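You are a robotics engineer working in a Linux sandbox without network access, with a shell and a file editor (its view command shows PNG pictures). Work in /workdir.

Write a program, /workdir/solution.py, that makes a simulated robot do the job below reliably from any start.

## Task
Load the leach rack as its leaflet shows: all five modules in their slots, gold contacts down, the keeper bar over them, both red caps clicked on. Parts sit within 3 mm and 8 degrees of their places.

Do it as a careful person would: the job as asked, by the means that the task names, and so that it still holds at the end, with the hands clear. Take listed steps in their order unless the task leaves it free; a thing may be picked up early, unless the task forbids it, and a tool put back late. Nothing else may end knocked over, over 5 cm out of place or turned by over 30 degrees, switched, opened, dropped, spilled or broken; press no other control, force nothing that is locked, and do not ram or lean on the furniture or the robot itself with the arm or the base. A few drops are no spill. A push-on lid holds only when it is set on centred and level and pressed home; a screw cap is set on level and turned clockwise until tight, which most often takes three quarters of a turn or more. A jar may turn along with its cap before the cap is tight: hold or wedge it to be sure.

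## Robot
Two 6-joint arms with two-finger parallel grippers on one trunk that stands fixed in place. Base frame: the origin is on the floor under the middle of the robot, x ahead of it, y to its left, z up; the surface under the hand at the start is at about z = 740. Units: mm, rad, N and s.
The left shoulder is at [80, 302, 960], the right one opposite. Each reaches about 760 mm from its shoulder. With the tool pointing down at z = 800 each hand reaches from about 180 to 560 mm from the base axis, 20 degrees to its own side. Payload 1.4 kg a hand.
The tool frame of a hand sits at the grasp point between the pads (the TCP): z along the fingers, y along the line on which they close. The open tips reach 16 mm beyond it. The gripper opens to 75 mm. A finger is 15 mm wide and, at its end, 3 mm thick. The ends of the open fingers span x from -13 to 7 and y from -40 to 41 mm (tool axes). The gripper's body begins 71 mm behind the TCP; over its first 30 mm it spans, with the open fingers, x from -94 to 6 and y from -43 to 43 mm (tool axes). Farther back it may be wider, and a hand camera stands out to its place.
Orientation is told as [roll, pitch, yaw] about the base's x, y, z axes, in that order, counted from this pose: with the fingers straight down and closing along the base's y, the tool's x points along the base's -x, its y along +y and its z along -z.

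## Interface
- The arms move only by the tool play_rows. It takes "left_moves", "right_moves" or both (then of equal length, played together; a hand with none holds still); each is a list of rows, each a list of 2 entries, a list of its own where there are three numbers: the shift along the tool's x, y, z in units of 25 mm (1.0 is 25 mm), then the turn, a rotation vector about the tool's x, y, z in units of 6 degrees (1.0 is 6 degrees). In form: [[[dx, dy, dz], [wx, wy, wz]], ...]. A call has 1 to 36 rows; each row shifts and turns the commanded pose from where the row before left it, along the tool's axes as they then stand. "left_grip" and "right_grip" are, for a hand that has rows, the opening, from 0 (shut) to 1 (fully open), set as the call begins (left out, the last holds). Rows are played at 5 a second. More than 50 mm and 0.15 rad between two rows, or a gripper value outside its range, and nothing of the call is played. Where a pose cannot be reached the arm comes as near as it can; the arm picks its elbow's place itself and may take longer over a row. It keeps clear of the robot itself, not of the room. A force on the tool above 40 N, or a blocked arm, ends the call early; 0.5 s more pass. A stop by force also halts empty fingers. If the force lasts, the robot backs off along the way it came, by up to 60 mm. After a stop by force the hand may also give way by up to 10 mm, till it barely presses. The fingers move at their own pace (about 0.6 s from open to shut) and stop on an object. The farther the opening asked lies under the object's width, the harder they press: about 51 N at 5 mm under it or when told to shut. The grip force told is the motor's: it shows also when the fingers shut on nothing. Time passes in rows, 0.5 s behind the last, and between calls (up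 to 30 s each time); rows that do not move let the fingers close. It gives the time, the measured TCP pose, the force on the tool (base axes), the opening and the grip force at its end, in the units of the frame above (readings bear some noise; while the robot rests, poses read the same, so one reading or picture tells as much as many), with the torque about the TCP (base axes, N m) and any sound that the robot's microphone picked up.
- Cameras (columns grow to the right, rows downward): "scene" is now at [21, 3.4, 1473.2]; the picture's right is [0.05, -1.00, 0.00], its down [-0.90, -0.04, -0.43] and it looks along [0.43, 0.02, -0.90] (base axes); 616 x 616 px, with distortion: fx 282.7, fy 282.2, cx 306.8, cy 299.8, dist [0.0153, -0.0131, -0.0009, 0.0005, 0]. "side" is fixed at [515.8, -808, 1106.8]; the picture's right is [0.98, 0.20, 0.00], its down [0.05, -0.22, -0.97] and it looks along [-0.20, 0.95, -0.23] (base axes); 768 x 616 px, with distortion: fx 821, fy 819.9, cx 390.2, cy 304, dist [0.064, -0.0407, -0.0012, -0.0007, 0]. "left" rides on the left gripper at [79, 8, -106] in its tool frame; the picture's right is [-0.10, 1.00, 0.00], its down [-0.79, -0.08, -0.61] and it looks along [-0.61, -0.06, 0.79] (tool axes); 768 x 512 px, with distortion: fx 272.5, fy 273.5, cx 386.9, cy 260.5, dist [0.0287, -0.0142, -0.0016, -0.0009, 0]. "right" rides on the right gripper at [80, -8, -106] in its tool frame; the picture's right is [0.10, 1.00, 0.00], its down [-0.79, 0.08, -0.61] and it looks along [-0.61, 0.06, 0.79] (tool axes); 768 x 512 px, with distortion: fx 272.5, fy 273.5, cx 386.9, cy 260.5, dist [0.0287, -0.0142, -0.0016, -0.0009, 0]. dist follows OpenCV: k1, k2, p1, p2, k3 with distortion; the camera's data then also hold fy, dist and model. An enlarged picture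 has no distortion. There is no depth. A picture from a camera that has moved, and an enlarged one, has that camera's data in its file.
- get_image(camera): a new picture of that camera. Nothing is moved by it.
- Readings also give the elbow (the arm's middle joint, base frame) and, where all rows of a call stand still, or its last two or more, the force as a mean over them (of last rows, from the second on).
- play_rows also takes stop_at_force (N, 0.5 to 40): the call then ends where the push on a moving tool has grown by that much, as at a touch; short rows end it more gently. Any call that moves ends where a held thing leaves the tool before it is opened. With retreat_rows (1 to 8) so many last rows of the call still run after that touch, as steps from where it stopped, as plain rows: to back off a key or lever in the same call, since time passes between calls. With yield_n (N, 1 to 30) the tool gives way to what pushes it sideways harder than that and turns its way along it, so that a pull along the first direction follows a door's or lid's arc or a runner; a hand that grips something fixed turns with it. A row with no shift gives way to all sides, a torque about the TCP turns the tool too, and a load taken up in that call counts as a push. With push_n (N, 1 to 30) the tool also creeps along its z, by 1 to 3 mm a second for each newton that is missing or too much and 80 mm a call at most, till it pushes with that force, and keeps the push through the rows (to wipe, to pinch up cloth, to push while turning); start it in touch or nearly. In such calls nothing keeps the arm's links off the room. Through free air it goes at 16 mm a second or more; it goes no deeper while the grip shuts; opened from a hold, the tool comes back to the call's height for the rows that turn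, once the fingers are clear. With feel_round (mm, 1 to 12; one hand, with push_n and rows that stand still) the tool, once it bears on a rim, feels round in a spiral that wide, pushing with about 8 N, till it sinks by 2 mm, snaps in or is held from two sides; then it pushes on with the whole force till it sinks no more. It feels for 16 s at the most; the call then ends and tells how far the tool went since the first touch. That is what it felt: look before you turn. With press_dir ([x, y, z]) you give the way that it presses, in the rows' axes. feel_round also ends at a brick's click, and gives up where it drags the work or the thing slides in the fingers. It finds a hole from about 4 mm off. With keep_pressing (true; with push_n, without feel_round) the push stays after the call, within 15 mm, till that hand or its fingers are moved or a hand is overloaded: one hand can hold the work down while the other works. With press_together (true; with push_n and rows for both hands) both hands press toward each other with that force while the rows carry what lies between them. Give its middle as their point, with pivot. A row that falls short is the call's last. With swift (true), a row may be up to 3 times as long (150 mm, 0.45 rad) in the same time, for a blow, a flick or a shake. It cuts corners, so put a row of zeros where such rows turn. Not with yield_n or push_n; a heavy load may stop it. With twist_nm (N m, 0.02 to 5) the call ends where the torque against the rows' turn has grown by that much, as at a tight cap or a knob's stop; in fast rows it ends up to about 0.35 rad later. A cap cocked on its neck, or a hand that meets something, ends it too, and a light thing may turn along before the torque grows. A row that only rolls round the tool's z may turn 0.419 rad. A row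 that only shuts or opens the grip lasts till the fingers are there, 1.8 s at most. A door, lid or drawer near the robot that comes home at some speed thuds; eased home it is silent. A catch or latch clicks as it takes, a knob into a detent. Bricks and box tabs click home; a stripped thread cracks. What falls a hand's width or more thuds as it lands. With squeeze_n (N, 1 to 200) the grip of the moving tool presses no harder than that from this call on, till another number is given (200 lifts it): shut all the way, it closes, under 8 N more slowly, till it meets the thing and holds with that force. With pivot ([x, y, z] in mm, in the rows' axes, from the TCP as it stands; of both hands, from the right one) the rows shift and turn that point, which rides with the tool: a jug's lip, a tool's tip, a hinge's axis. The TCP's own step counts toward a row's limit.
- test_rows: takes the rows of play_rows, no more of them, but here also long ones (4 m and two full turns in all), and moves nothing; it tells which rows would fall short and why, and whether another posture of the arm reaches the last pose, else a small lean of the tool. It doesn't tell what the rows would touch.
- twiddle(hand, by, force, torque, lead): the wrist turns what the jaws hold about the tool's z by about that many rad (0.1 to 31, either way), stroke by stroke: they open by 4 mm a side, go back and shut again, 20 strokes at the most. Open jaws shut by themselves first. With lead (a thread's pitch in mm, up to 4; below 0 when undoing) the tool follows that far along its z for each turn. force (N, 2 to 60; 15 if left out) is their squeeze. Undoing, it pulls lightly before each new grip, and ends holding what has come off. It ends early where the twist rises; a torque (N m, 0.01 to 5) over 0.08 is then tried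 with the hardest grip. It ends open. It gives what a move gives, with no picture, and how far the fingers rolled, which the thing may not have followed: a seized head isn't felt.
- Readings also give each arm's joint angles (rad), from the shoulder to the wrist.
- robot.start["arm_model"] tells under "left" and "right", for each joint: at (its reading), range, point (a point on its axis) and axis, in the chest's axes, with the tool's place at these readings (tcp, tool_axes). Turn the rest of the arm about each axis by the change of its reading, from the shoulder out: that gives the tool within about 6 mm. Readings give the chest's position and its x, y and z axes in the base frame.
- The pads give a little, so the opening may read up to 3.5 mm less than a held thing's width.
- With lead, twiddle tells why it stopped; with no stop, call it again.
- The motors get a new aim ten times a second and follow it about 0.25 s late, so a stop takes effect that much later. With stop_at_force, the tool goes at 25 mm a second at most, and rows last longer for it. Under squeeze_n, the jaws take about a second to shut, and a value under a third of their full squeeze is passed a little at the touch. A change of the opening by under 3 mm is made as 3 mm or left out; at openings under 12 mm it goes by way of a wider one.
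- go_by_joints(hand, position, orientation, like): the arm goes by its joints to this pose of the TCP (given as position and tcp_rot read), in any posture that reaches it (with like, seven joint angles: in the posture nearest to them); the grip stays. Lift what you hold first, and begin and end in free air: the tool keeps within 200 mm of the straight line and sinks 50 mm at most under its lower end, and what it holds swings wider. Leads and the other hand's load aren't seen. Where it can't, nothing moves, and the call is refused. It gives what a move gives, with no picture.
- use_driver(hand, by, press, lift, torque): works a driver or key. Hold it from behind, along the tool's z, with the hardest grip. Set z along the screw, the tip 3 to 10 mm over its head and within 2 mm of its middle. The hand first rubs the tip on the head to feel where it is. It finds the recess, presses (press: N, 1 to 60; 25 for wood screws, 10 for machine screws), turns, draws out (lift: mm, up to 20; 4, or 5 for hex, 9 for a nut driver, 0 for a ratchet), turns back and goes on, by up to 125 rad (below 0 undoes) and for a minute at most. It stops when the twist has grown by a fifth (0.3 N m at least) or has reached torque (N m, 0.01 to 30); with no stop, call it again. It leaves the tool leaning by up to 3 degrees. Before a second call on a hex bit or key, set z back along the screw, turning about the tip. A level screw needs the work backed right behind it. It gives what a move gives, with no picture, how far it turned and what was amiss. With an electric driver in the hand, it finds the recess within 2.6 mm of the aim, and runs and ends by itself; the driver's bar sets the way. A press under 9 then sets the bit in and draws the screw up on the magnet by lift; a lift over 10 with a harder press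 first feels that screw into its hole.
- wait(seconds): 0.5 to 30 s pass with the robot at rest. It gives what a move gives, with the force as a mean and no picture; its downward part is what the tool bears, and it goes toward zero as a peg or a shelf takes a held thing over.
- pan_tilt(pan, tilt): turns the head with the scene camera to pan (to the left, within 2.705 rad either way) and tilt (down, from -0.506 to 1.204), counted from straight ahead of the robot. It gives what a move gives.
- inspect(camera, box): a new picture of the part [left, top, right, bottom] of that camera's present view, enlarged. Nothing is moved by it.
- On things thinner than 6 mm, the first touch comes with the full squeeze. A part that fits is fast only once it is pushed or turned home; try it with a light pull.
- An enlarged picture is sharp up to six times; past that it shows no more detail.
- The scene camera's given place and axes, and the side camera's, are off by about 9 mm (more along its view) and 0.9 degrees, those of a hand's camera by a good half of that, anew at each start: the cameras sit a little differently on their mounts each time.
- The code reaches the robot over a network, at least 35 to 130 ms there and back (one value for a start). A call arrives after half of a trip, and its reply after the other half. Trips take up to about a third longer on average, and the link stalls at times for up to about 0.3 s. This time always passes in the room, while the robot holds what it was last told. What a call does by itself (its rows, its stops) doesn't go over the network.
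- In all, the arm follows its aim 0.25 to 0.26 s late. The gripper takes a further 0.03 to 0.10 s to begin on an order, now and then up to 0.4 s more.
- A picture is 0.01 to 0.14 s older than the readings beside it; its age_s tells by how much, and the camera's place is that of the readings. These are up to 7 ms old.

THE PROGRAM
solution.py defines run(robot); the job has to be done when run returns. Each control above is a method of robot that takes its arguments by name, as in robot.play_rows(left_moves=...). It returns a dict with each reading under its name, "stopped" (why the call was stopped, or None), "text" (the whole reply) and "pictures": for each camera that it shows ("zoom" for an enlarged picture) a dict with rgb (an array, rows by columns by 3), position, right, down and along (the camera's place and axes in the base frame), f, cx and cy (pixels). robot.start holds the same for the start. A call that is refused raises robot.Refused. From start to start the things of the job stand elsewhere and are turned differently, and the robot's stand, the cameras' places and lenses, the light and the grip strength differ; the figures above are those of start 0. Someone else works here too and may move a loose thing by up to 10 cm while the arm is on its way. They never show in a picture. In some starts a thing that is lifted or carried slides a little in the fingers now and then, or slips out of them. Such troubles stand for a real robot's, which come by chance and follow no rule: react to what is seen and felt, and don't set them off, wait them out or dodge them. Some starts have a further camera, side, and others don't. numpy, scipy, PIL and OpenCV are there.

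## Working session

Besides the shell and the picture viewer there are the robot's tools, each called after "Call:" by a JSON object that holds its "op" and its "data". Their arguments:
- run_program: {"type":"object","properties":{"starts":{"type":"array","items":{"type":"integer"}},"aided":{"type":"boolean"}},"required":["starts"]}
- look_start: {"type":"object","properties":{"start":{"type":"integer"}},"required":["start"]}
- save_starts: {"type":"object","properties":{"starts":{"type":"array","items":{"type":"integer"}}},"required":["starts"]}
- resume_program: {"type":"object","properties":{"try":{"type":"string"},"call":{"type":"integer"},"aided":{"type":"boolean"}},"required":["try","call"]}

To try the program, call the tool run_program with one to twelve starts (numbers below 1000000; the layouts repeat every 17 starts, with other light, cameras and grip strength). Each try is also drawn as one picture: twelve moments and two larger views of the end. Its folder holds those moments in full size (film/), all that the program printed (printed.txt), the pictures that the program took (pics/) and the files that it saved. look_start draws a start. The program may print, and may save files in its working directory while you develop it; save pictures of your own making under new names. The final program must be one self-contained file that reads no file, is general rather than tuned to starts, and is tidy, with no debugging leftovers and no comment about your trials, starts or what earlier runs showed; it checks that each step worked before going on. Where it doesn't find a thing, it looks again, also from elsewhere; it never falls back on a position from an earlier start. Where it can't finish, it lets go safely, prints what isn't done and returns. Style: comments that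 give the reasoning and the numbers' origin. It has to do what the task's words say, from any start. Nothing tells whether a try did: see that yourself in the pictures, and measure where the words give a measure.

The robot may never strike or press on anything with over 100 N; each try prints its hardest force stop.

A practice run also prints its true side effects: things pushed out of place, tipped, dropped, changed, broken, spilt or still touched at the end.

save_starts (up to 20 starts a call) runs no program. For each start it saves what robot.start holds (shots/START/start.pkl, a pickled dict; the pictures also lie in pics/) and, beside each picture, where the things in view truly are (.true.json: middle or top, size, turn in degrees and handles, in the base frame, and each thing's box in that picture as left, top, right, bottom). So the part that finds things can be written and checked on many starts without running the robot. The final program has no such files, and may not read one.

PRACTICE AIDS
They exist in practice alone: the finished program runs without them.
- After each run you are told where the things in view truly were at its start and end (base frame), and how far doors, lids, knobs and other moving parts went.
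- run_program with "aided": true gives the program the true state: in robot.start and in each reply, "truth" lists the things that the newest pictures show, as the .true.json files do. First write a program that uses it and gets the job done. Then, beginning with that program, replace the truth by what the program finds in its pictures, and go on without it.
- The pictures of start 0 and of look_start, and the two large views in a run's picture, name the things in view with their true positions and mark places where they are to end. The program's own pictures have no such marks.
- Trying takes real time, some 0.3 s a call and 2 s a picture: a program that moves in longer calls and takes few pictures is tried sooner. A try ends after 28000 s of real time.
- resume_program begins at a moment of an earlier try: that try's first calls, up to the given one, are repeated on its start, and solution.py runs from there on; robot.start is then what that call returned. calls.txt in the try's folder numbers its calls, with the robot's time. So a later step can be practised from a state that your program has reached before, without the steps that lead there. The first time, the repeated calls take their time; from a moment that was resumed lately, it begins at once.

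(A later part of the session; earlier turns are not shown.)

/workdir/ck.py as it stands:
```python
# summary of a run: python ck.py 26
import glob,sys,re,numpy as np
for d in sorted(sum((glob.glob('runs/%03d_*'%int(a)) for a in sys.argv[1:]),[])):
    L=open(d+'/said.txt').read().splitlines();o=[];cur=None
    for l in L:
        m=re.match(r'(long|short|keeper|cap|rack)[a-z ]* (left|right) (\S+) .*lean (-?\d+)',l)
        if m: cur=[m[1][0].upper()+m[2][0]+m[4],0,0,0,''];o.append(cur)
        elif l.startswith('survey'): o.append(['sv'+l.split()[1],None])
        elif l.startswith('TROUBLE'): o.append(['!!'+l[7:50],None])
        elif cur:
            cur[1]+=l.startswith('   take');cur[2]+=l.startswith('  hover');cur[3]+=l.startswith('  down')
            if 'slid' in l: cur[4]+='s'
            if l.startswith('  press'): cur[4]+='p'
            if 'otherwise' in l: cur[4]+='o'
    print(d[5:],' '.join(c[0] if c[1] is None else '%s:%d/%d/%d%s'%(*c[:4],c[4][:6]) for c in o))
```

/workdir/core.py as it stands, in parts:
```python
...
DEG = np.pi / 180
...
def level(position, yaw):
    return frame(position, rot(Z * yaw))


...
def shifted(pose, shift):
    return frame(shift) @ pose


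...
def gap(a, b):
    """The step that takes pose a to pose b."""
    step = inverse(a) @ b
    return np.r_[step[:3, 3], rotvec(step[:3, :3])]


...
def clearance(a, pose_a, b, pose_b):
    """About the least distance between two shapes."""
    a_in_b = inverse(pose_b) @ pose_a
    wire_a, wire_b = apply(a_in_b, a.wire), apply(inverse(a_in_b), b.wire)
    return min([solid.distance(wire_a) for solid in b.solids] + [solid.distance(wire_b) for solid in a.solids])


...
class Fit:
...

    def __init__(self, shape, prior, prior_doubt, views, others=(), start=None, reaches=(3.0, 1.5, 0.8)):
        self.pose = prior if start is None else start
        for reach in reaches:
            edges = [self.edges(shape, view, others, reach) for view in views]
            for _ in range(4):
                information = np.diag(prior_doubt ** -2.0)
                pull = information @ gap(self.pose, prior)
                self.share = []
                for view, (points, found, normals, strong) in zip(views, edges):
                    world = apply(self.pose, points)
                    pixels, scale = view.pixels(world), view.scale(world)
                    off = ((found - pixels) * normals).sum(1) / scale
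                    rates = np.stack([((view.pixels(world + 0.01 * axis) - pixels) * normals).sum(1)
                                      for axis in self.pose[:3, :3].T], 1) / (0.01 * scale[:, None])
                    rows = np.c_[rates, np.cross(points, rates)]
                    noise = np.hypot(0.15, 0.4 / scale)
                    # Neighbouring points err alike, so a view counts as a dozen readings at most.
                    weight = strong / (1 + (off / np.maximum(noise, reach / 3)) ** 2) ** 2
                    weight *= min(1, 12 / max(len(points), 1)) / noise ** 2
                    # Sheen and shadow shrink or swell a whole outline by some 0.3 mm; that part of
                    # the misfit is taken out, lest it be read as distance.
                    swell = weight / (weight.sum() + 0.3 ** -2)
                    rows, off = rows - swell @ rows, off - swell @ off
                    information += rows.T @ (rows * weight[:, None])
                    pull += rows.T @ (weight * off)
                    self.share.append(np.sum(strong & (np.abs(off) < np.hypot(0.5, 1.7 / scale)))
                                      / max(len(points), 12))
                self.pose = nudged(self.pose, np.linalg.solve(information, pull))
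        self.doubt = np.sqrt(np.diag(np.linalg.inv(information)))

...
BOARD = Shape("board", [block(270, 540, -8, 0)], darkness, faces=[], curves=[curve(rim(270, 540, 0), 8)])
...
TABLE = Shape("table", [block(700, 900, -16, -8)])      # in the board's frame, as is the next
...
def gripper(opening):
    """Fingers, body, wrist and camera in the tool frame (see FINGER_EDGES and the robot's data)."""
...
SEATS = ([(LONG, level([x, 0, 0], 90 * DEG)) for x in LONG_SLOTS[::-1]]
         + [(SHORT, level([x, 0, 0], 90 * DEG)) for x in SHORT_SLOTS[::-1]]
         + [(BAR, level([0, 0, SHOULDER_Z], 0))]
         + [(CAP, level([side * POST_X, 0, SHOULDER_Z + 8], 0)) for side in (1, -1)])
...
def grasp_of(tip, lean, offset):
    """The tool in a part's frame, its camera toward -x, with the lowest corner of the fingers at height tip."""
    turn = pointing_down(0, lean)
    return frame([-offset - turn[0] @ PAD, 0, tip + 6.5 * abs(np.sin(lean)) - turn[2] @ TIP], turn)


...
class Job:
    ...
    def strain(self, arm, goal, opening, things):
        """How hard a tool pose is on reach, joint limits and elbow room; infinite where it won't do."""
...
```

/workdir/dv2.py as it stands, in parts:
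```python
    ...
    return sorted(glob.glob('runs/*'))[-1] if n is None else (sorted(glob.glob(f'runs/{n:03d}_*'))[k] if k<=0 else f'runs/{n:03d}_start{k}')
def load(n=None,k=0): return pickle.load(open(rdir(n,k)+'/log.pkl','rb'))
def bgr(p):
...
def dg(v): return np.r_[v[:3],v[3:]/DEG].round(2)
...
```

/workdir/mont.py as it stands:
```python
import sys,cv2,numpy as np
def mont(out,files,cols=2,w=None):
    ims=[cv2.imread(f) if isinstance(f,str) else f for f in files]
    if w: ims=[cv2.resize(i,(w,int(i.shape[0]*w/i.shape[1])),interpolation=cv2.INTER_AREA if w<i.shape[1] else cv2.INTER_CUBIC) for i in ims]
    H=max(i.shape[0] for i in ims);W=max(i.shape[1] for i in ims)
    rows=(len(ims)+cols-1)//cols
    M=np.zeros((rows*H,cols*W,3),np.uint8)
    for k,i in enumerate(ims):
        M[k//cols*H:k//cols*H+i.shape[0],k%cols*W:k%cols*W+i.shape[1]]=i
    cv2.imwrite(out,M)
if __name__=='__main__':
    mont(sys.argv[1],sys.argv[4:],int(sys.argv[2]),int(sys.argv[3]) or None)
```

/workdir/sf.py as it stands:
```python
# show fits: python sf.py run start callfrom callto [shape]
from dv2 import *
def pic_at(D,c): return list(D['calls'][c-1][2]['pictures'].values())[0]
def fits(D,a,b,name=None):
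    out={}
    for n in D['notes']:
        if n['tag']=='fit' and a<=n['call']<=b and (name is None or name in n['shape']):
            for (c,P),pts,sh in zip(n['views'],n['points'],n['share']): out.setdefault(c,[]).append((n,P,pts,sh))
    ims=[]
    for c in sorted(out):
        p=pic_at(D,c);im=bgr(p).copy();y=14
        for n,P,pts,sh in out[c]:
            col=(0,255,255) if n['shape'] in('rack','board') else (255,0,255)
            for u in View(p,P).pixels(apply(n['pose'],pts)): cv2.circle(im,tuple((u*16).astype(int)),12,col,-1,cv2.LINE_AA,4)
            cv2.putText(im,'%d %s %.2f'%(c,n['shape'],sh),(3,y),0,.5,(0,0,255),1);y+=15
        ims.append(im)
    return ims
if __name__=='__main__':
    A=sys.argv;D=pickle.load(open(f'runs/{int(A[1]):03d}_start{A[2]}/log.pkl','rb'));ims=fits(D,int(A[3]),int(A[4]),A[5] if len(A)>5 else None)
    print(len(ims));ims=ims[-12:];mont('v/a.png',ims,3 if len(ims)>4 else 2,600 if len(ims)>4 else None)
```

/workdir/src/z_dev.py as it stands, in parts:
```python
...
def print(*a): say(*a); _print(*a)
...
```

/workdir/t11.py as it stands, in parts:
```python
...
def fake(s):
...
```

```bash
cd /workdir; python ck.py 28; grep -n -B8 -A22 TROUBLE runs/028_start60/said.txt | cut -c1-200; grep -h "pressed" runs/028*/said.txt
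```

```text
028_start122 sv2 Rl22:4/0/0 Ll42:3/2/1 Ll22:2/3/1 Ll22:2/3/1 Sr42:2/5/1 Sr32:3/4/1 Rl22:2/0/0 Kr32:2/4/1 Cl42:2/2/1p Cr42:3/2/1pp
028_start55 sv2 Ll22:2/4/1s Ll22:2/2/1 Ll12:2/3/1 Sr22:2/2/1 Sr22:2/3/1 Kr22:2/4/1s Cl32:2/4/2p Cr12:2/2/1pp
028_start56 sv2 Lr32:2/5/2s Lr32:3/4/1 Ll32:2/4/1 Sr22:2/2/1 Sr22:4/2/1 Kr22:2/3/1 Cr32:2/2/1p Cr12:4/4/1p
028_start57 sv2 Lr22:3/4/1 Lr22:2/3/1 Ll22:2/4/1 Sr12:2/4/1 Sr12:2/2/1 Kr12:3/2/1 Cr12:3/3/1p Cl22:3/3/1p
028_start58 sv2 Lr22:2/2/1 Lr22:3/7/1 Ll12:2/5/1 Sr12:2/3/1 Sr12:3/3/1 Kr12:2/5/1 Cr12:2/3/1p Cl22:5/2/1p
028_start59 sv12 Ll22:2/3/1 Ll12:2/3/1 Ll12:2/2/1 Sl32:2/2/1s Sr22:2/3/1 Kl12:3/2/1 Cl22:2/3/1p Cr32:4/2/1p
028_start60 sv2 Ll22:2/4/1 Ll22:2/2/1 Ll12:2/2/1 Sr32:4/5/1 Sr22:2/3/1 Kr22:2/0/0 !! 159 the keeper bar is not where it was sv2 Kr22:3/2/1 Cl32:3/3/1sp Cl12:2/3/1p
028_start62 sv2 Rr22:2/0/0 Ll32:2/6/1 Ll22:2/2/1 Ll22:2/3/1 Sr22:2/3/1 Sr22:2/3/1 Kr22:2/5/1p Cr32:2/6/3p Cr12:2/3/1p
028_start65 sv2 Lr22:2/3/1 Lr22:2/2/1 Lr32:2/5/1s Sr12:3/2/1 Sr12:3/2/1 Kr12:3/4/1 Cr22:3/2/1p Cr12:3/2/1p
028_start69 sv2 Lr32:2/2/1 Lr32:3/2/1s Ll32:2/4/1 Sr22:2/3/1 Sr22:2/2/1 Kr22:2/2/1 Cr32:2/6/4p Cr32:0/0/0o Cr32:2/0/0 !! 210 the cap is not where it was sv2 Cr42:0/0/0o Cr42:3/0/0 sv2 Cr12:0/0/0o Cr-22:2/0/0 sv2 Cr12:2/2/1pp
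64-   measure 147 [0.98 1.  ] [-0.0 1.0 -0.0 0.3 -0.0 0.1] [0.97 0.98] [0.1 0.3 -0.2 -0.2 -0.1 0.0]
65-  hover [ 0.4  0.8 -0.1  0.4  0.9 -0. ]
66-   measure 150 [0.93 1.  ] [-0.4 1.2 -0.2 0.3 0.0 0.1] [0.98 0.93] [0.1 0.3 0.4 -0.1 -0.0 -0.1]
67-  down [-0.1 -0.1 0.9 0.3 -0.3 -0.2] [1.6, 1.6, 4.5]
68-  check 155 short module 0.6 [0.97]
69-keeper bar right 1.0 [ 473. -211.  747.] lean 22 [-4.1  0.  29. ] 38 yaws 0 0 2
70-   take 157 60 [4.1 1.8 63.8 -0.6 -0.1 0.2] [0.95 0.95] [-4.6 -3.0 -3.5 0.3 0.2 0.1]
71-   take 159 0 [0.1 -0.2 -1.2 0.0 -0.1 0.2] [0.07 0.95 0.  ] [-4.6 -3.0 -3.5 0.3 0.2 0.1]
72:TROUBLE 159 the keeper bar is not where it was
73-  check 161 keeper bar 0.0 [0.02]
74-survey 2 [('keeper bar', array([ 426., -175.,  747.])), ('cap', array([350.,  59., 747.])), ('cap', array([363.,   9., 747.]))]
75-keeper bar right 1.05 [ 426. -175.  747.] lean 22 [-4.1  0.  29. ] 38 yaws -1 0 2
76-   take 166 60 [7.0 1.1 61.9 -0.1 0.6 0.2] [0.94 0.94] [-6.0 -1.9 -2.8 0.2 -0.5 -0.1]
77-   take 168 0 [-2.0 -0.6 -2.2 -1.0 -1.0 0.5] [0.97 0.74 0.8 ] [-4.9 -1.2 -2.3 0.8 0.6 -0.6]
78-   take 170 0 [-0.3 -0.1 -0.3 0.4 0.5 -0.2] [0.95 0.7  0.7 ] [-4.6 -1.1 -3.1 0.7 0.2 -0.7]
79-   measure 174 [1. 1.] [-1.0 -0.2 0.3 -0.1 0.2 0.1] [0.92 1.  ] [-0.8 0.1 -1.5 -0.0 1.0 0.2]
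80-  hover [-1.  -1.3 -1.  -1.  -0.7 -4.4]
81-   measure 177 [0.99 1.  ] [-0.8 -0.1 0.3 -0.1 0.1 -0.0] [0.92 0.89] [0.5 0.0 -1.5 -0.0 0.7 0.1]
82-  hover [-0.4  0.6  1.2 -0.4  0.5  0.1]
83-   measure 180 [1. 1.] [-1.4 0.5 0.4 -0.1 0.2 -0.0] [0.98 1.  ] [0.2 0.1 0.8 -0.0 -0.7 0.1]
84-  down [1.2 -0.4 -0.9 0.1 0.1 -0.1] [0.3, 0.8, 1.8]
85-  check 185 keeper bar 0.9 [0.97]
86-cap left 2.17 [363.   9. 747.] lean 32 [-4.4  0.  21.9] 36 yaws 32 0 12
87-     attitude [ 1.    0.01  0.    0.89  0.06  0.   -0.71]
88-   take 187 60 [1.6 -0.1 59.5 -0.2 0.0 0.0] [1. 1.] [-1.3 0.2 -0.0 -0.0 0.0 -0.1]
89-   take 189 0 [1.4 -0.7 -1.8 -0.4 -0.2 0.2] [0.97 1.   0.95] [-2.4 0.2 1.1 0.1 -0.0 -0.1]
90-   take 191 0 [-1.9 0.4 1.4 -0.1 0.1 -0.4] [0.95 1.   0.94] [-1.9 0.2 0.6 -0.1 -0.0 0.3]
91-   measure 195 [1. 1.] [-0.1 0.1 0.2 0.1 -0.1 0.2] [0.68 0.  ] [0.1 -0.0 1.1 0.0 0.2 -0.0]
92-  hover [0.1 0.6 2.  0.1 0.6 2. ]
93-   measure 198 [0.97 1.  ] [-0.3 0.1 0.2 0.1 -0.0 0.2] [0.58 0.  ] [0.1 0.0 0.8 -0.0 0.0 0.0]
94-  hover [-1.7 -0.2 -2.  -1.7 -0.2 -2. ]
  pressed [-1.5 -1.2 0.7 -0.0 0.5 0.2]
```

```bash
cd /workdir && cat > t29.py <<'E'
import glob,re,sys,numpy as np
for d in sorted(glob.glob('runs/0*')):
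    if int(d[5:8])<int(sys.argv[1]): continue
    try: L=open(d+'/said.txt').read().splitlines()
    except: continue
    for l in L:
        m=re.match(r'(long module|short module|keeper bar|cap) (left|right) ',l)
        if m: kind=m[1];k=0
        if l.startswith('   measure'):
            k+=1;v=np.array(re.findall(r'\[(.*?)\]',l)[-1].split(),float)
            if abs(v[0])>2.5 or abs(v[2])>2.5 or abs(v[4])>3: print(d[5:],kind,k,l[11:15],re.findall(r'\[(.*?)\]',l)[-2],v)
E
python t29.py 23
```

```text
023_start35 long module 1 57 [ 0.59 1.   [-3.9  0.1  3.   0.  -0.1  0. ]
023_start35 long module 1 85 [ 0.63 0.93 [-7.8  0.2  4.2 -0.1 -0.  -0.2]
023_start36 long module 1 47 [ 0.57 1.   [-3.8  0.2  0.9 -0.   0.2 -0. ]
023_start36 long module 1 96 [ 0.56 0.99 [-0.6 -0.6 -3.1  0.5  0.7  0.4]
023_start37 long module 74 274  0.37 0.95 [-0.3 -0.  -0.6  0.   3.5 -0.1]
023_start37 long module 76 282  0.37 0.97 [-0.8  0.1 -0.2 -0.   3.2 -0.4]
023_start37 long module 77 285  0.14 0.98 [-0.9 -0.1 -0.2  0.1  3.6  0. ]
023_start37 long module 84 306  0.45 0.94 [-0.2  0.2 -0.8 -0.   3.3 -0.5]
023_start37 long module 85 309  0.41 0.95 [-0.7  0.3 -0.2 -0.1  3.4 -0.6]
023_start37 long module 86 312  0.45 0.96 [-0.9  0.2 -0.9 -0.   3.6 -0.5]
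023_start37 long module 87 315  0.42 0.95 [-0.7  0.  -0.8 -0.   3.8 -0.3]
023_start37 long module 88 318  0.39 0.99 [-0.5  0.2 -0.6 -0.1  3.7 -0.5]
023_start37 long module 89 321  0.41 0.95 [-0.4  0.3 -0.6 -0.1  3.2 -0.6]
023_start37 long module 90 324  0.38 0.97 [-0.7  0.1 -0.3 -0.   3.9 -0.3]
023_start37 long module 91 327  0.42 0.96 [-0.7  0.1 -0.6 -0.   3.8 -0.4]
023_start37 long module 92 330  0.43 0.98 [-0.8  0.1 -0.7 -0.   3.8 -0.4]
023_start37 long module 93 333  0.43 0.96 [-0.5  0.3 -0.3 -0.1  3.6 -0.5]
023_start37 long module 94 336  0.44 0.97 [-0.3  0.3 -0.6 -0.1  3.6 -0.6]
023_start37 long module 95 339  0.43 0.95 [-0.6  0.2 -0.5 -0.   3.7 -0.5]
023_start37 long module 96 342  0.42 0.95 [-0.6  0.1 -0.8 -0.   3.9 -0.3]
023_start37 long module 97 345  0.4  0.97 [-0.6  0.2 -0.9 -0.1  3.6 -0.4]
023_start37 long module 98 348  0.43 0.97 [-0.4  0.3 -0.4 -0.1  3.4 -0.6]
023_start37 long module 99 351  0.42 0.96 [-0.6  0.2 -0.5 -0.1  3.4 -0.5]
023_start37 long module 100 354  0.41 0.97 [-0.4  0.1 -0.6 -0.1  3.5 -0.4]
023_start37 long module 101 357  0.46 0.95 [-0.4  0.2 -0.5 -0.   3.6 -0.4]
023_start37 long module 102 360  0.42 0.97 [-0.5  0.2 -0.6 -0.1  3.5 -0.5]
023_start37 long module 103 363  0.41 0.99 [-0.5  0.2 -0.3 -0.1  3.5 -0.5]
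023_start37 long module 104 366  0.45 0.94 [-0.5  0.2 -0.7 -0.   3.9 -0.5]
023_start37 long module 105 369  0.4  0.96 [-1.1  0.2 -0.2 -0.1  4.1 -0.4]
023_start37 long module 106 372  0.4  0.96 [-0.6  0.2 -0.6 -0.1  3.6 -0.6]
023_start37 long module 107 375  0.36 1.   [-1.4  0.1 -1.4 -0.   5.4 -0.1]
023_start37 long module 108 378  0.34 0.96 [-1.2  0.2 -0.4 -0.1  4.5 -0.5]
023_start37 long module 109 381  0.43 0.96 [-1.2  0.2 -0.8 -0.   4.6 -0.5]
023_start37 long module 29 499  0.76 1.   [-1.4  0.1 -4.   0.   3.6 -0.7]
023_start37 long module 34 516  0.64 0.97 [-5.4  0.3 -8.1 -0.1  9.4 -0.6]
023_start37 long module 71 629  0.62 0.97 [-6.5  0.2 -9.8 -0.1 10.6 -0.7]
023_start37 long module 11 1178 0.58 1.   [ 1.   0.5  0.6 -0.1 -3.3 -0.5]
023_start37 long module 34 1250 0.5 1.  [ 2.9  0.2  1.5 -0.1 -6.3 -0.3]
023_start37 long module 35 1253 0.53 1.   [ 2.9  0.4  1.9 -0.2 -5.9 -0.3]
023_start37 long module 70 1361 0.45 1.   [ 3.   0.3  1.8 -0.1 -6.6 -0.4]
023_start37 long module 71 1364 0.61 1.   [ 2.9  0.5  1.9 -0.2 -6.2 -0.2]
023_start37 long module 86 1409 0.57 1.   [-0.8  0.1 -3.4  0.1  0.9 -0.2]
023_start37 long module 1 1447 0.78 0.94 [-5.2  0.3  6.8 -0.2  2.9 -0.4]
023_start37 long module 6 1462 0.85 0.96 [-1.8  0.2 -4.3 -0.1  3.9 -0.9]
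023_start37 long module 34 1546 0.78 0.99 [-1.7  0.1 -3.7 -0.1  3.8 -0.7]
023_start37 long module 35 1551 0.71 1.   [-7.4  0.3  0.6 -0.1  8.1 -0.6]
023_start37 long module 2 1627 0.97 0.97 [-2.3  0.2 -2.4 -0.1  3.3 -0.8]
023_start37 long module 21 1684 0.97 0.97 [-1.8  0.1 -2.6 -0.   3.7 -0.8]
023_start37 long module 33 1722 0.88 0.92 [-4.8  0.1 -4.4  0.1  5.6 -0.8]
023_start37 long module 42 1749 0.8  0.98 [-2.3  0.2 -2.8 -0.   4.  -0.8]
023_start37 long module 63 1814 0.79 1.   [-7.2  0.3 -7.3 -0.1  9.1 -0.8]
023_start37 long module 1 1927 0.97 0.99 [-4.2  0.2 -3.2  0.   4.5 -0.8]
023_start37 long module 2 1930 0.97 0.97 [-2.1  0.2 -3.6  0.   4.5 -1. ]
023_start37 long module 33 2025 0.8  0.95 [-10.    0.1 -11.3  -0.   15.2  -1. ]
023_start37 long module 67 2129 0.92 1.   [ -8.9   0.2 -10.3  -0.1  13.1  -1. ]
023_start37 long module 80 2168 0.67 0.97 [-1.7  0.1 -4.2 -0.   3.4 -0.9]
023_start37 long module 32 2333 1.   0.98 [-1.9  0.2 -2.5 -0.   3.4 -0.9]
023_start37 long module 39 2354 0.94 0.98 [-1.7  0.2 -2.8 -0.   3.1 -0.9]
023_start37 long module 65 2434 0.78 1.   [-6.9  0.1 -9.5 -0.1 12.1 -0.7]
023_start37 long module 82 2485 0.83 1.   [-1.8  0.1 -2.9 -0.   3.1 -0.8]
023_start37 long module 10 2587 1. 1. [-0.4  0.4 -9.4 -0.2  5.7 -0.8]
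023_start37 long module 32 2655 1.   0.97 [ 1.3  0.3 -5.4 -0.1  1.  -1.1]
023_start37 long module 65 2756 0.97 0.98 [  6.4   0.4   3.4  -0.1 -10.5  -0.7]
023_start37 long module 93 2840 1. 1. [ 1.7  0.7  3.3 -0.3 -3.9 -0.7]
023_start37 long module 102 2867 1.   0.99 [ 1.   0.4  2.6 -0.1 -2.4 -0.4]
023_start37 long module 1 2902 0.62 0.99 [-0.8  0.4  7.6 -0.2 -7.  -0.5]
023_start37 long module 36 3009 0.71 0.99 [-0.2  0.3  6.2 -0.1 -6.5 -0.4]
023_start37 long module 67 3104 0.79 0.99 [-0.3  0.3  7.3 -0.2 -7.7 -0.6]
023_start37 long module 1 3214 0.71 1.   [-1.1  0.4  7.5 -0.2 -7.2 -0.6]
023_start37 short module 1 3321 0.74 0.98 [-7.1  0.5 -2.9 -0.2 -1.2 -0.2]
023_start37 short module 1 3341 0.72 0.99 [-7.3  0.4  0.3 -0.2  0.4 -0.2]
023_start38 short module 1 122  0.75 0.99 [-3.8  0.5 -0.8 -0.4  0.6 -0.2]
023_start38 short module 1 145  0.7  0.98 [-3.1  0.6 -1.2 -0.3  1.  -0.2]
023_start39 long module 1 46 [ 0.61 1.   [-4.3  0.1  2.9 -0.  -0.1 -0. ]
023_start39 long module 1 80 [ 0.65 0.9  [-10.2   0.2   4.2  -0.1   0.1  -0.2]
023_start48 long module 1 43 [ 0.59 1.   [-3.   0.4  1.9 -0.2  0.4 -0.3]
023_start48 long module 1 70 [ 0.57 0.88 [-4.3  0.2  2.7 -0.1  0.4 -0.2]
023_start48 long module 1 91 [ 0.7  0.92 [-1.7 -0.1  4.5  0.  -0.1 -0. ]
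023_start48 short module 1 135  0.63 0.97 [-4.   0.3 -0.5 -0.3  0.2 -0.1]
026_start40 long module 1 45 [ 0.89 1.   [-3.3  0.2  0.4 -0.1 -0.2  0.2]
026_start40 long module 1 64 [ 0.61 0.99 [-3.4  0.1  3.5 -0.1  0.1  0.2]
026_start40 keeper bar 2 152  0.98 0.94 [ 0.1 -0.2  2.8  0.  -3.  -0.2]
026_start41 long module 1 44 [ 0.56 1.   [-4.   0.1  1.7 -0.1 -0.1  0.3]
026_start41 long module 1 63 [ 0.56 0.99 [-3.3 -0.1 -0.   0.1 -0.4  0.1]
026_start41 short module 1 110  0.83 1.   [-2.6  0.1  0.5 -0.2  0.2  0. ]
026_start42 short module 1 117  0.78 1.   [-7.5 -0.2  2.4  0.2 -0.2  0.1]
026_start43 short module 1 105  0.74 0.99 [-5.   0.3 -5.2 -0.3  0.8 -0. ]
026_start43 short module 2 108  0.71 0.99 [ 0.4  0.1  3.  -0.1 -0.3 -0.1]
026_start43 short module 1 127  0.75 0.98 [-5.3  0.2 -3.2 -0.2  0.3  0.1]
026_start44 long module 1 45 [ 1. 1. [-4.  -0.3  0.3  0.1 -0.3  0.2]
026_start44 long module 1 74 [ 1.   0.97 [-2.9 -0.2 -0.6  0.1  0.1  0.1]
026_start45 long module 1 57 [ 0.92 1.   [-4.7  0.1  2.5 -0.1 -0.1 -0. ]
026_start45 short module 1 181  0.98 1.   [-3.1  0.1 -0.7 -0.2  0.1  0. ]
026_start46 short module 1 103  0.69 0.98 [-4.8 -0.2  2.1  0.1  0.3  0. ]
026_start54 short module 1 136  0.8  0.95 [-3.8  0.1 -0.6 -0.1  0.2  0.1]
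027_start47 long module 1 46 [ 0.59 1.   [-3.3  0.1  2.9 -0.1  0.1  0.1]
027_start47 short module 1 103  0.87 0.99 [-2.7  0.2 -0.6 -0.2 -0.2  0. ]
027_start47 short module 1 129  0.81 0.97 [-3.2  0.2 -0.9 -0.2 -0.3  0.1]
027_start49 short module 1 111  0.43 0.99 [-4.9 -0.2  2.7  0.1  0.3  0.1]
027_start49 short module 2 114  0.66 0.92 [-5.  -0.2  2.9  0.1 -0.1  0. ]
027_start49 short module 1 130  0.91 0.96 [-5.1 -0.1 -0.6 -0.1  0.8 -0.2]
027_start51 short module 1 107  0.8  0.98 [-5.3 -0.2  3.5  0.2 -0.   0.1]
027_start51 keeper bar 1 148  1.   0.92 [ 0.2 -0.  -3.7 -0.   0.2  0.1]
027_start52 long module 1 45 [ 0.52 1.   [-4.4  0.1 -0.1 -0.1  3.1  0.2]
027_start52 long module 1 64 [ 0.52 0.9  [-11.3   0.1  -3.2  -0.1  10.6  -0. ]
027_start52 short module 1 134  0.67 0.97 [-3.4  0.2 -0.6 -0.2 -0.1 -0. ]
027_start53 long module 1 46 [ 0.99 1.   [-3.8  0.3  1.5 -0.1 -0.2  0.1]
027_start71 keeper bar 1 182  0.96 1.   [ 0.2 -0.1 -2.8  0.  -0.3 -0. ]
027_start88 short module 1 145  0.73 0.93 [-4.3  0.2 -0.  -0.2  0.5 -0. ]
028_start122 short module 1 153  0.73 0.96 [-3.7  0.2 -0.2 -0.1  0.4  0. ]
028_start55 short module 1 112  0.75 1.   [-2.7  0.2 -0.7 -0.2  0.1 -0. ]
028_start55 short module 1 132  0.71 0.99 [-3.   0.2 -1.1 -0.2  0.1  0.1]
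028_start55 keeper bar 1 154  0.93 1.   [ 0.6  0.2 -2.6 -0.   0.7  0. ]
028_start56 long module 1 44 [ 0.62 1.   [-7.2  0.2  2.6 -0.1  0.1 -0. ]
028_start56 long module 1 77 [ 0.69 0.95 [-7.   0.2  4.4 -0.1  0.2 -0.1]
028_start57 long module 1 46 [ 0.99 1.   [-3.4  0.2  2.8 -0.1  0.5  0.2]
028_start57 long module 1 71 [ 0.99 1.   [-3.2  0.2  2.8 -0.1  0.3  0.2]
028_start57 short module 1 118  0.97 0.97 [-2.6  0.2 -0.2 -0.2  0.4  0. ]
028_start58 long module 1 44 [ 0.56 1.   [-3.9  0.1  1.4 -0.1 -0.1  0.2]
028_start58 long module 1 65 [ 0.56 1.   [-3.   0.   1.9  0.1  0.2  0.1]
028_start59 short module 1 121  0.69 0.98 [-5.6 -0.1  2.4  0.1 -0.4  0. ]
028_start60 short module 1 113  0.81 1.   [-4.5  0.2 -1.9 -0.2  0.4 -0.1]
028_start60 short module 1 141  0.97 0.99 [-4.6  0.3 -2.3 -0.2  0.3 -0. ]
028_start62 short module 1 128  0.95 0.99 [-3.2  0.3 -1.4 -0.2  0.2 -0.1]
028_start62 short module 1 150  0.96 1.   [-4.2  0.3 -0.8 -0.2 -0.  -0.1]
028_start65 long module 1 45 [ 0.55 1.   [-2.8  0.   2.2 -0.1  0.   0.2]
028_start65 long module 1 67 [ 0.56 0.95 [-3.6  0.   3.2 -0.1  0.1  0.2]
028_start65 long module 1 86 [ 0.53 1.   [-6.2  0.1  4.3  0.  -0.   0.3]
028_start65 short module 1 117  0.83 1.   [-4.   0.2 -0.8 -0.3  0.4  0. ]
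028_start65 short module 1 138  0.9  0.94 [-2.9  0.2 -0.4 -0.2  0.3 -0. ]
028_start69 long module 1 43 [ 0.51 1.   [-5.4 -0.   2.3  0.1  0.1  0. ]
028_start69 long module 1 64 [ 0.55 0.93 [-8.   0.1  2.9 -0.2 -0.   0. ]
```

```bash
cd /workdir && awk '/^long module/{n++} n==2' runs/028_start69/said.txt | cut -c1-150 | head -8; awk '/^long module/{n++} n==2' runs/027_start52/said.txt | cut -c1-150 | head -12; python sf.py 28 69 57 64 long
```

```text
long module right 2.4 [493.  96. 748.] lean 32 [-26.4   0.   32.9] 28 yaws -1 90 2
   take 56 60 [-0.5 -3.0 57.4 -0.2 0.2 -0.1] [0.72 0.69] [0.4 2.8 0.1 0.1 0.0 0.2]
   take 58 0 [-3.8 0.9 1.1 -0.6 -0.2 0.5] [0.63 0.88 0.7 ] [4.0 3.0 0.8 0.7 -0.0 -0.2]
   take 60 0 [0.0 -0.1 -0.1 0.0 -0.0 -0.1] [0.67 0.88 0.71] [4.4 3.0 0.9 0.9 -0.0 -0.3]
     slid 1
   measure 64 [1. 1.] [-0.0 -0.6 -0.4 0.0 0.1 0.1] [0.55 0.93] [-8.0 0.1 2.9 -0.2 -0.0 0.0]
  hover [-7.5 -0.7  3.6 -7.5 -1.8  3.5]
   measure 67 [0.99 0.99] [-0.1 -0.4 -0.3 0.1 0.1 0.2] [0.58 1.  ] [-0.6 0.2 0.2 -0.2 -0.1 0.1]
long module right 2.49 [497.  97. 749.] lean 32 [-48.4   0.   32.9] 28 yaws -1 90 2
   take 58 60 [-1.1 -1.4 60.8 -0.1 0.0 -0.2] [0.85 0.85] [1.6 1.7 0.3 0.2 -0.0 0.2]
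   take 60 0 [2.4 1.1 1.5 0.4 0.1 -0.5] [0.59 0.77 0.65] [-1.5 1.8 -0.4 -0.0 -0.0 0.5]
     slid 1
   measure 64 [1. 1.] [-0.1 -1.1 -0.5 0.0 0.1 0.2] [0.52 0.9 ] [-11.3 0.1 -3.2 -0.1 10.6 -0.0]
  hover [ -9.    0.5   9.  -11.4  -0.4 -16.1]
   measure 67 [0.99 0.99] [-0.2 -1.0 -1.1 -0.0 0.1 0.2] [0.5  0.94] [0.0 0.1 -0.2 -0.1 0.0 -0.1]
  hover [-0.2  0.9 -0.5 -0.2  0.3 -0.5]
   measure 70 [0.97 0.99] [-0.0 -0.4 -1.5 -0.0 0.1 0.2] [0.57 0.99] [0.1 0.0 0.2 -0.1 -0.0 -0.0]
  down [-1.0 -0.3 0.7 0.3 -0.1 0.0] [1.7, 0.0, 2.8]
  check 75 long module 1.0 [1.]
5
```

View /workdir/v/a.png

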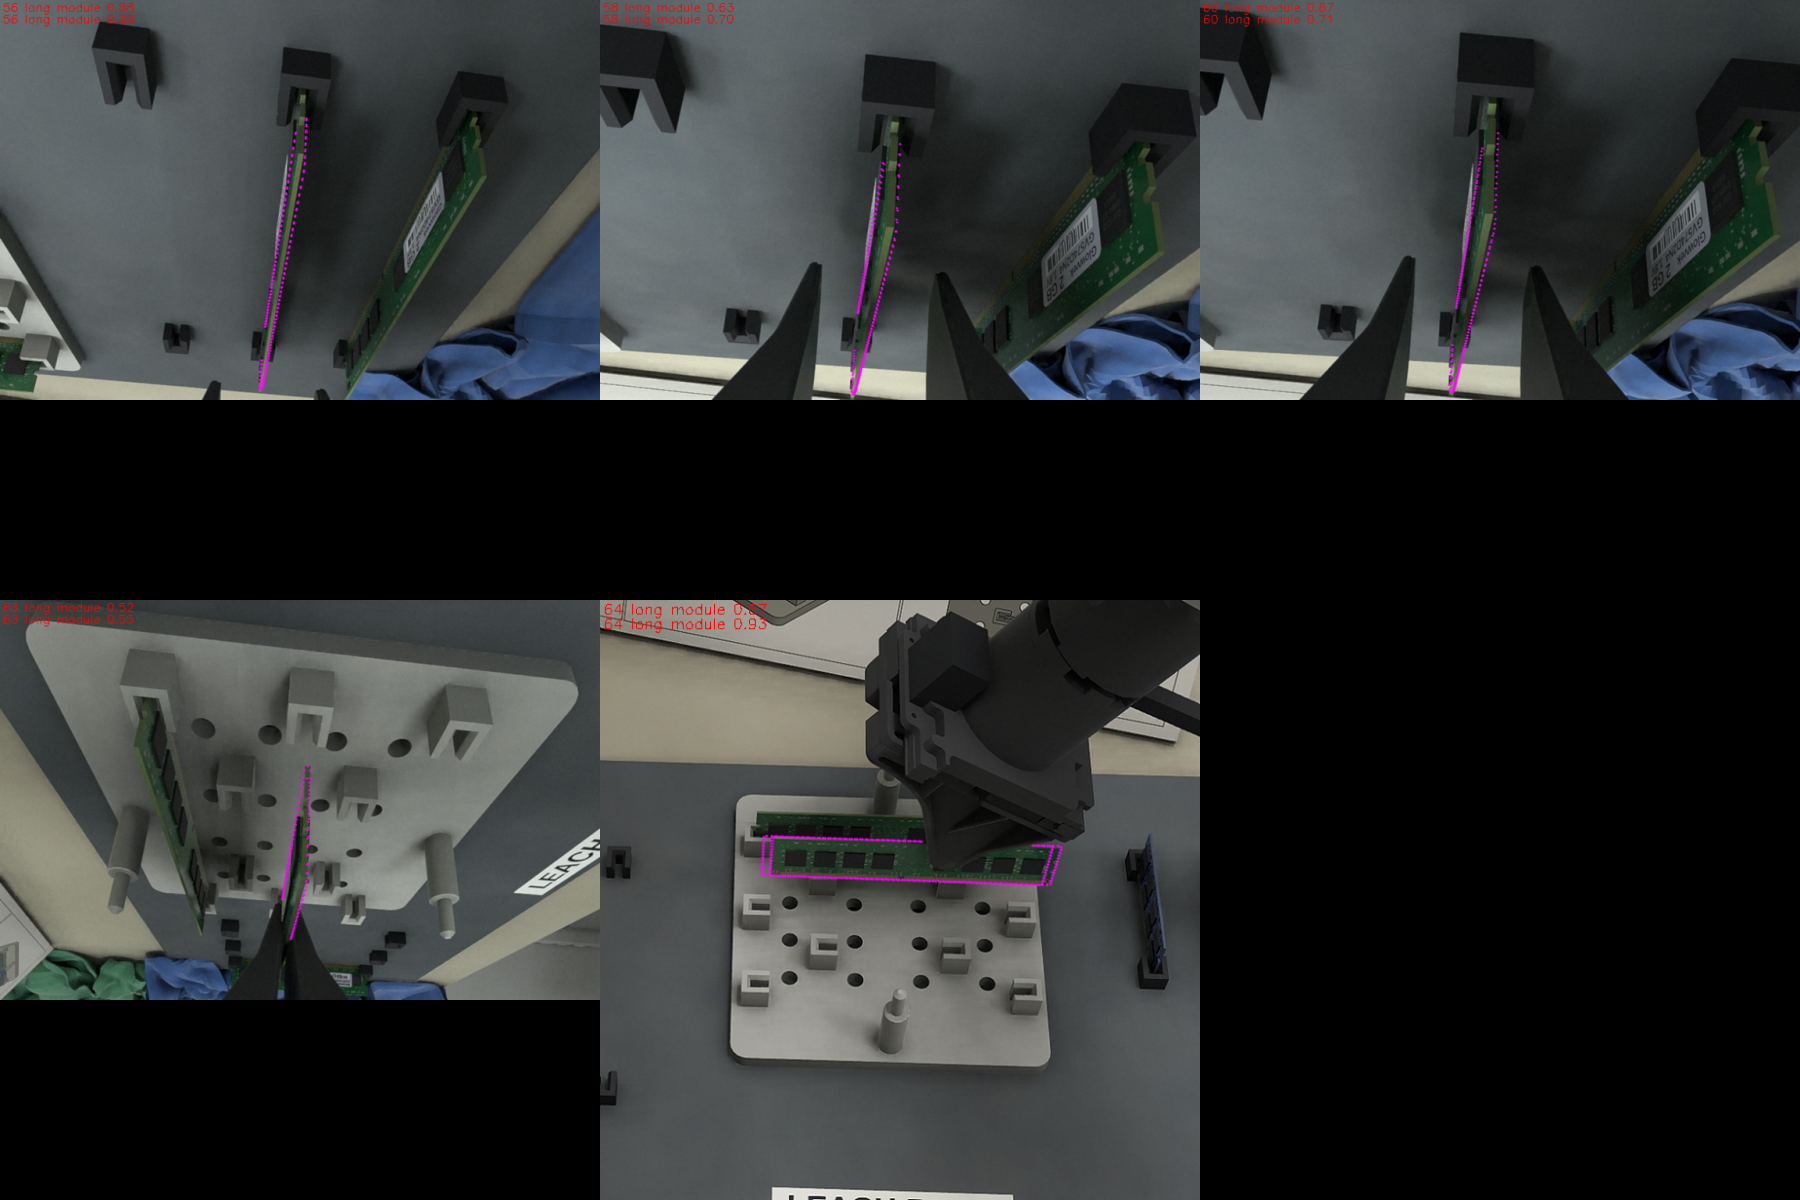

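```bash
cd /workdir && cat > t30.py <<'E'
from dv2 import *
import os
for d in sorted(glob.glob('runs/0*')):
    if int(d[5:8])<int(sys.argv[1]): continue
    D=pickle.load(open(d+'/log.pkl','rb'))
    F=[n for n in D['notes'] if n['tag']=='fit' and len(n['views'])==2 and n['prior_doubt'][1]==0.3]
    for a,b in zip(F,F[1:]):
        if a['call']==b['call']:
            g=gap(a['pose'],b['pose']);gain=np.subtract(b['share'],a['share'])
            if (np.abs(g[:3]).max()>1.2 or abs(g[4])>1.5*DEG) and gain.sum()>-0.05: print(d[5:],a['call'],a['shape'],np.round(a['share'],2),np.round(gain,2),dg(g)[[0,2,4]],'ACC' if gain.sum()>.15 else '')
    del D
E
python t30.py 26
```

```text
026_start40 152 keeper bar [0.95 0.17] [0.03 0.77] [ 0.    3.67 -2.82] ACC
026_start42 117 short module [0.74 0.64] [0.04 0.36] [-8.32  0.16 -0.18] ACC
026_start43 105 short module [0.71 0.62] [0.03 0.37] [-5.29 -0.37  0.09] ACC
026_start43 151 keeper bar [0.84 0.  ] [0.06 0.  ] [ 0.92 -1.94  0.41] 
026_start43 151 keeper bar [0.9 0. ] [-0.01  0.  ] [ 0.72 -1.2   0.2 ] 
026_start46 103 short module [0.53 0.71] [0.15 0.27] [-5.28 -0.47 -0.37] ACC
027_start47 148 keeper bar [0.93 0.  ] [0.04 0.  ] [-0.03  2.79 -2.12] 
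027_start47 151 keeper bar [0.97 0.75] [-0.  0.] [ 0.12  3.13 -2.65] 
027_start49 111 short module [0.53 0.68] [-0.1   0.31] [-5.54 -0.47 -0.79] ACC
027_start49 114 short module [0.52 0.8 ] [0.14 0.12] [-1.26  0.12  0.2 ] ACC
027_start49 130 short module [0.88 0.61] [0.03 0.35] [-5.49 -0.08  0.27] ACC
027_start49 179 cap [0.07 0.5 ] [0.05 0.25] [-0.14 -2.2  -0.33] ACC
027_start51 107 short module [0.78 0.62] [0.02 0.36] [-5.37  0.57 -0.31] ACC
027_start51 148 keeper bar [0.88 0.83] [0.12 0.08] [ 0.22 -3.23  1.75] ACC
027_start51 157 keeper bar [1.   0.75] [-0.01  0.25] [1.23 0.33 0.56] ACC
027_start52 64 long module [0.43 0.28] [0.09 0.62] [-10.84  -5.93   9.23] ACC
028_start55 154 keeper bar [0.96 0.53] [-0.03  0.47] [ 0.89 -1.73  0.69] ACC
028_start56 44 long module [0.7  0.74] [-0.08  0.26] [-5.33  0.02 -0.34] ACC
028_start59 121 short module [0.68 0.67] [0.01 0.31] [-5.27  1.05 -0.46] ACC
028_start65 86 long module [0.51 0.74] [0.03 0.26] [-2.46  0.33 -0.35] ACC
028_start69 64 long module [0.52 0.67] [0.03 0.26] [-3.83  0.22 -0.27] ACC
```

```bash
cd /workdir && for d in runs/02[3-8]*; do if grep -q "is not where it was" $d/said.txt; then echo $d; grep -B4 -A2 "TROUBLE [0-9]* the \(cap\|keeper bar\) is not where" $d/said.txt | grep "^cap\|^keeper\|^survey" | cut -c1-150; fi; done; cat > t31.py <<'E'
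from t11 import *
import core
core.say=lambda *a:None
job=fake(3);job.seated=SEATS[:7];job.rack=shifted(job.rack,-X*35);job.loose=[]
ground=[(BOARD,job.board),(TABLE,job.board)]
arm=job.arms[1]
for lean in (-32,-42,-50,-55,-60,35,45,50):
    out=[]
    for ang in (0,20,40):
        best=0
        for r in range(560,780,5):
            p=np.array([80,-302])+r*np.array([np.cos(ang*DEG),np.sin(ang*DEG)])
            ok=any(job.strain(arm,level([*p,740.3],(ang+y)*DEG)@grasp_of(5,lean*DEG,0),36,ground)<np.inf for y in ((0,-15,15) if lean<0 else (180,165,195)))
            if ok: best=r
        out.append(best)
    print(lean,out,'cam clearance',round(clearance(gripper(36),level([600,-300,740.3],0)@grasp_of(5,lean*DEG,0),TABLE,job.board),1))
print(arm.chain.low,arm.chain.high)
E
python t31.py
```

```text
runs/023_start35
cap right 2.13 [ 440. -293.  748.] lean 32 [-7.8  0.  21.9] 36 yaws -73 30 12
survey 2 [('cap', array([ 528., -305.,  748.])), ('cap', array([ 637., -296.,  740.]))]
runs/026_start40
cap left 1.44 [495.   9. 749.] lean 22 [-5.3  0.  22. ] 36 yaws -30 -30 12
survey 2 [('cap', array([483.,  93., 749.]))]
runs/026_start42
cap right 2.08 [571. -52. 747.] lean 32 [-7.8  0.  21.9] 36 yaws 28 30 12
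survey 2 [('cap', array([509., -23., 747.]))]
runs/027_start47
cap left 4.0 [ 245. -114.  739.] lean 12 [-3.7  0.  26.1] 27 yaws -79 -60 12
survey 2 [('cap', array([ 237., -206.,  739.]))]
runs/027_start88
runs/028_start60
keeper bar right 1.0 [ 473. -211.  747.] lean 22 [-4.1  0.  29. ] 38 yaws 0 0 2
survey 2 [('keeper bar', array([ 426., -175.,  747.])), ('cap', array([350.,  59., 747.])), ('cap', array([363.,   9., 747.]))]
runs/028_start69
cap right 5.52 [ 637. -294.  740.] lean 32 [-4.4  0.  20.4] 36 yaws 1 120 1
survey 2 [('cap', array([ 687., -311.,  740.]))]
-32 [600, 0, 0] cam clearance 5.0
-42 [645, 645, 0] cam clearance 5.0
-50 [675, 675, 0] cam clearance 5.0
-55 [0, 0, 0] cam clearance -1.8
-60 [0, 0, 0] cam clearance -3.0
35 [0, 0, 0] cam clearance 5.0
45 [0, 0, 0] cam clearance 3.9
50 [0, 0, 0] cam clearance -3.0
[-2.583 -1.536  0.2   -1.536  0.035 -2.059] [3.019 2.059 3.054 1.536 3.107 2.059]
```

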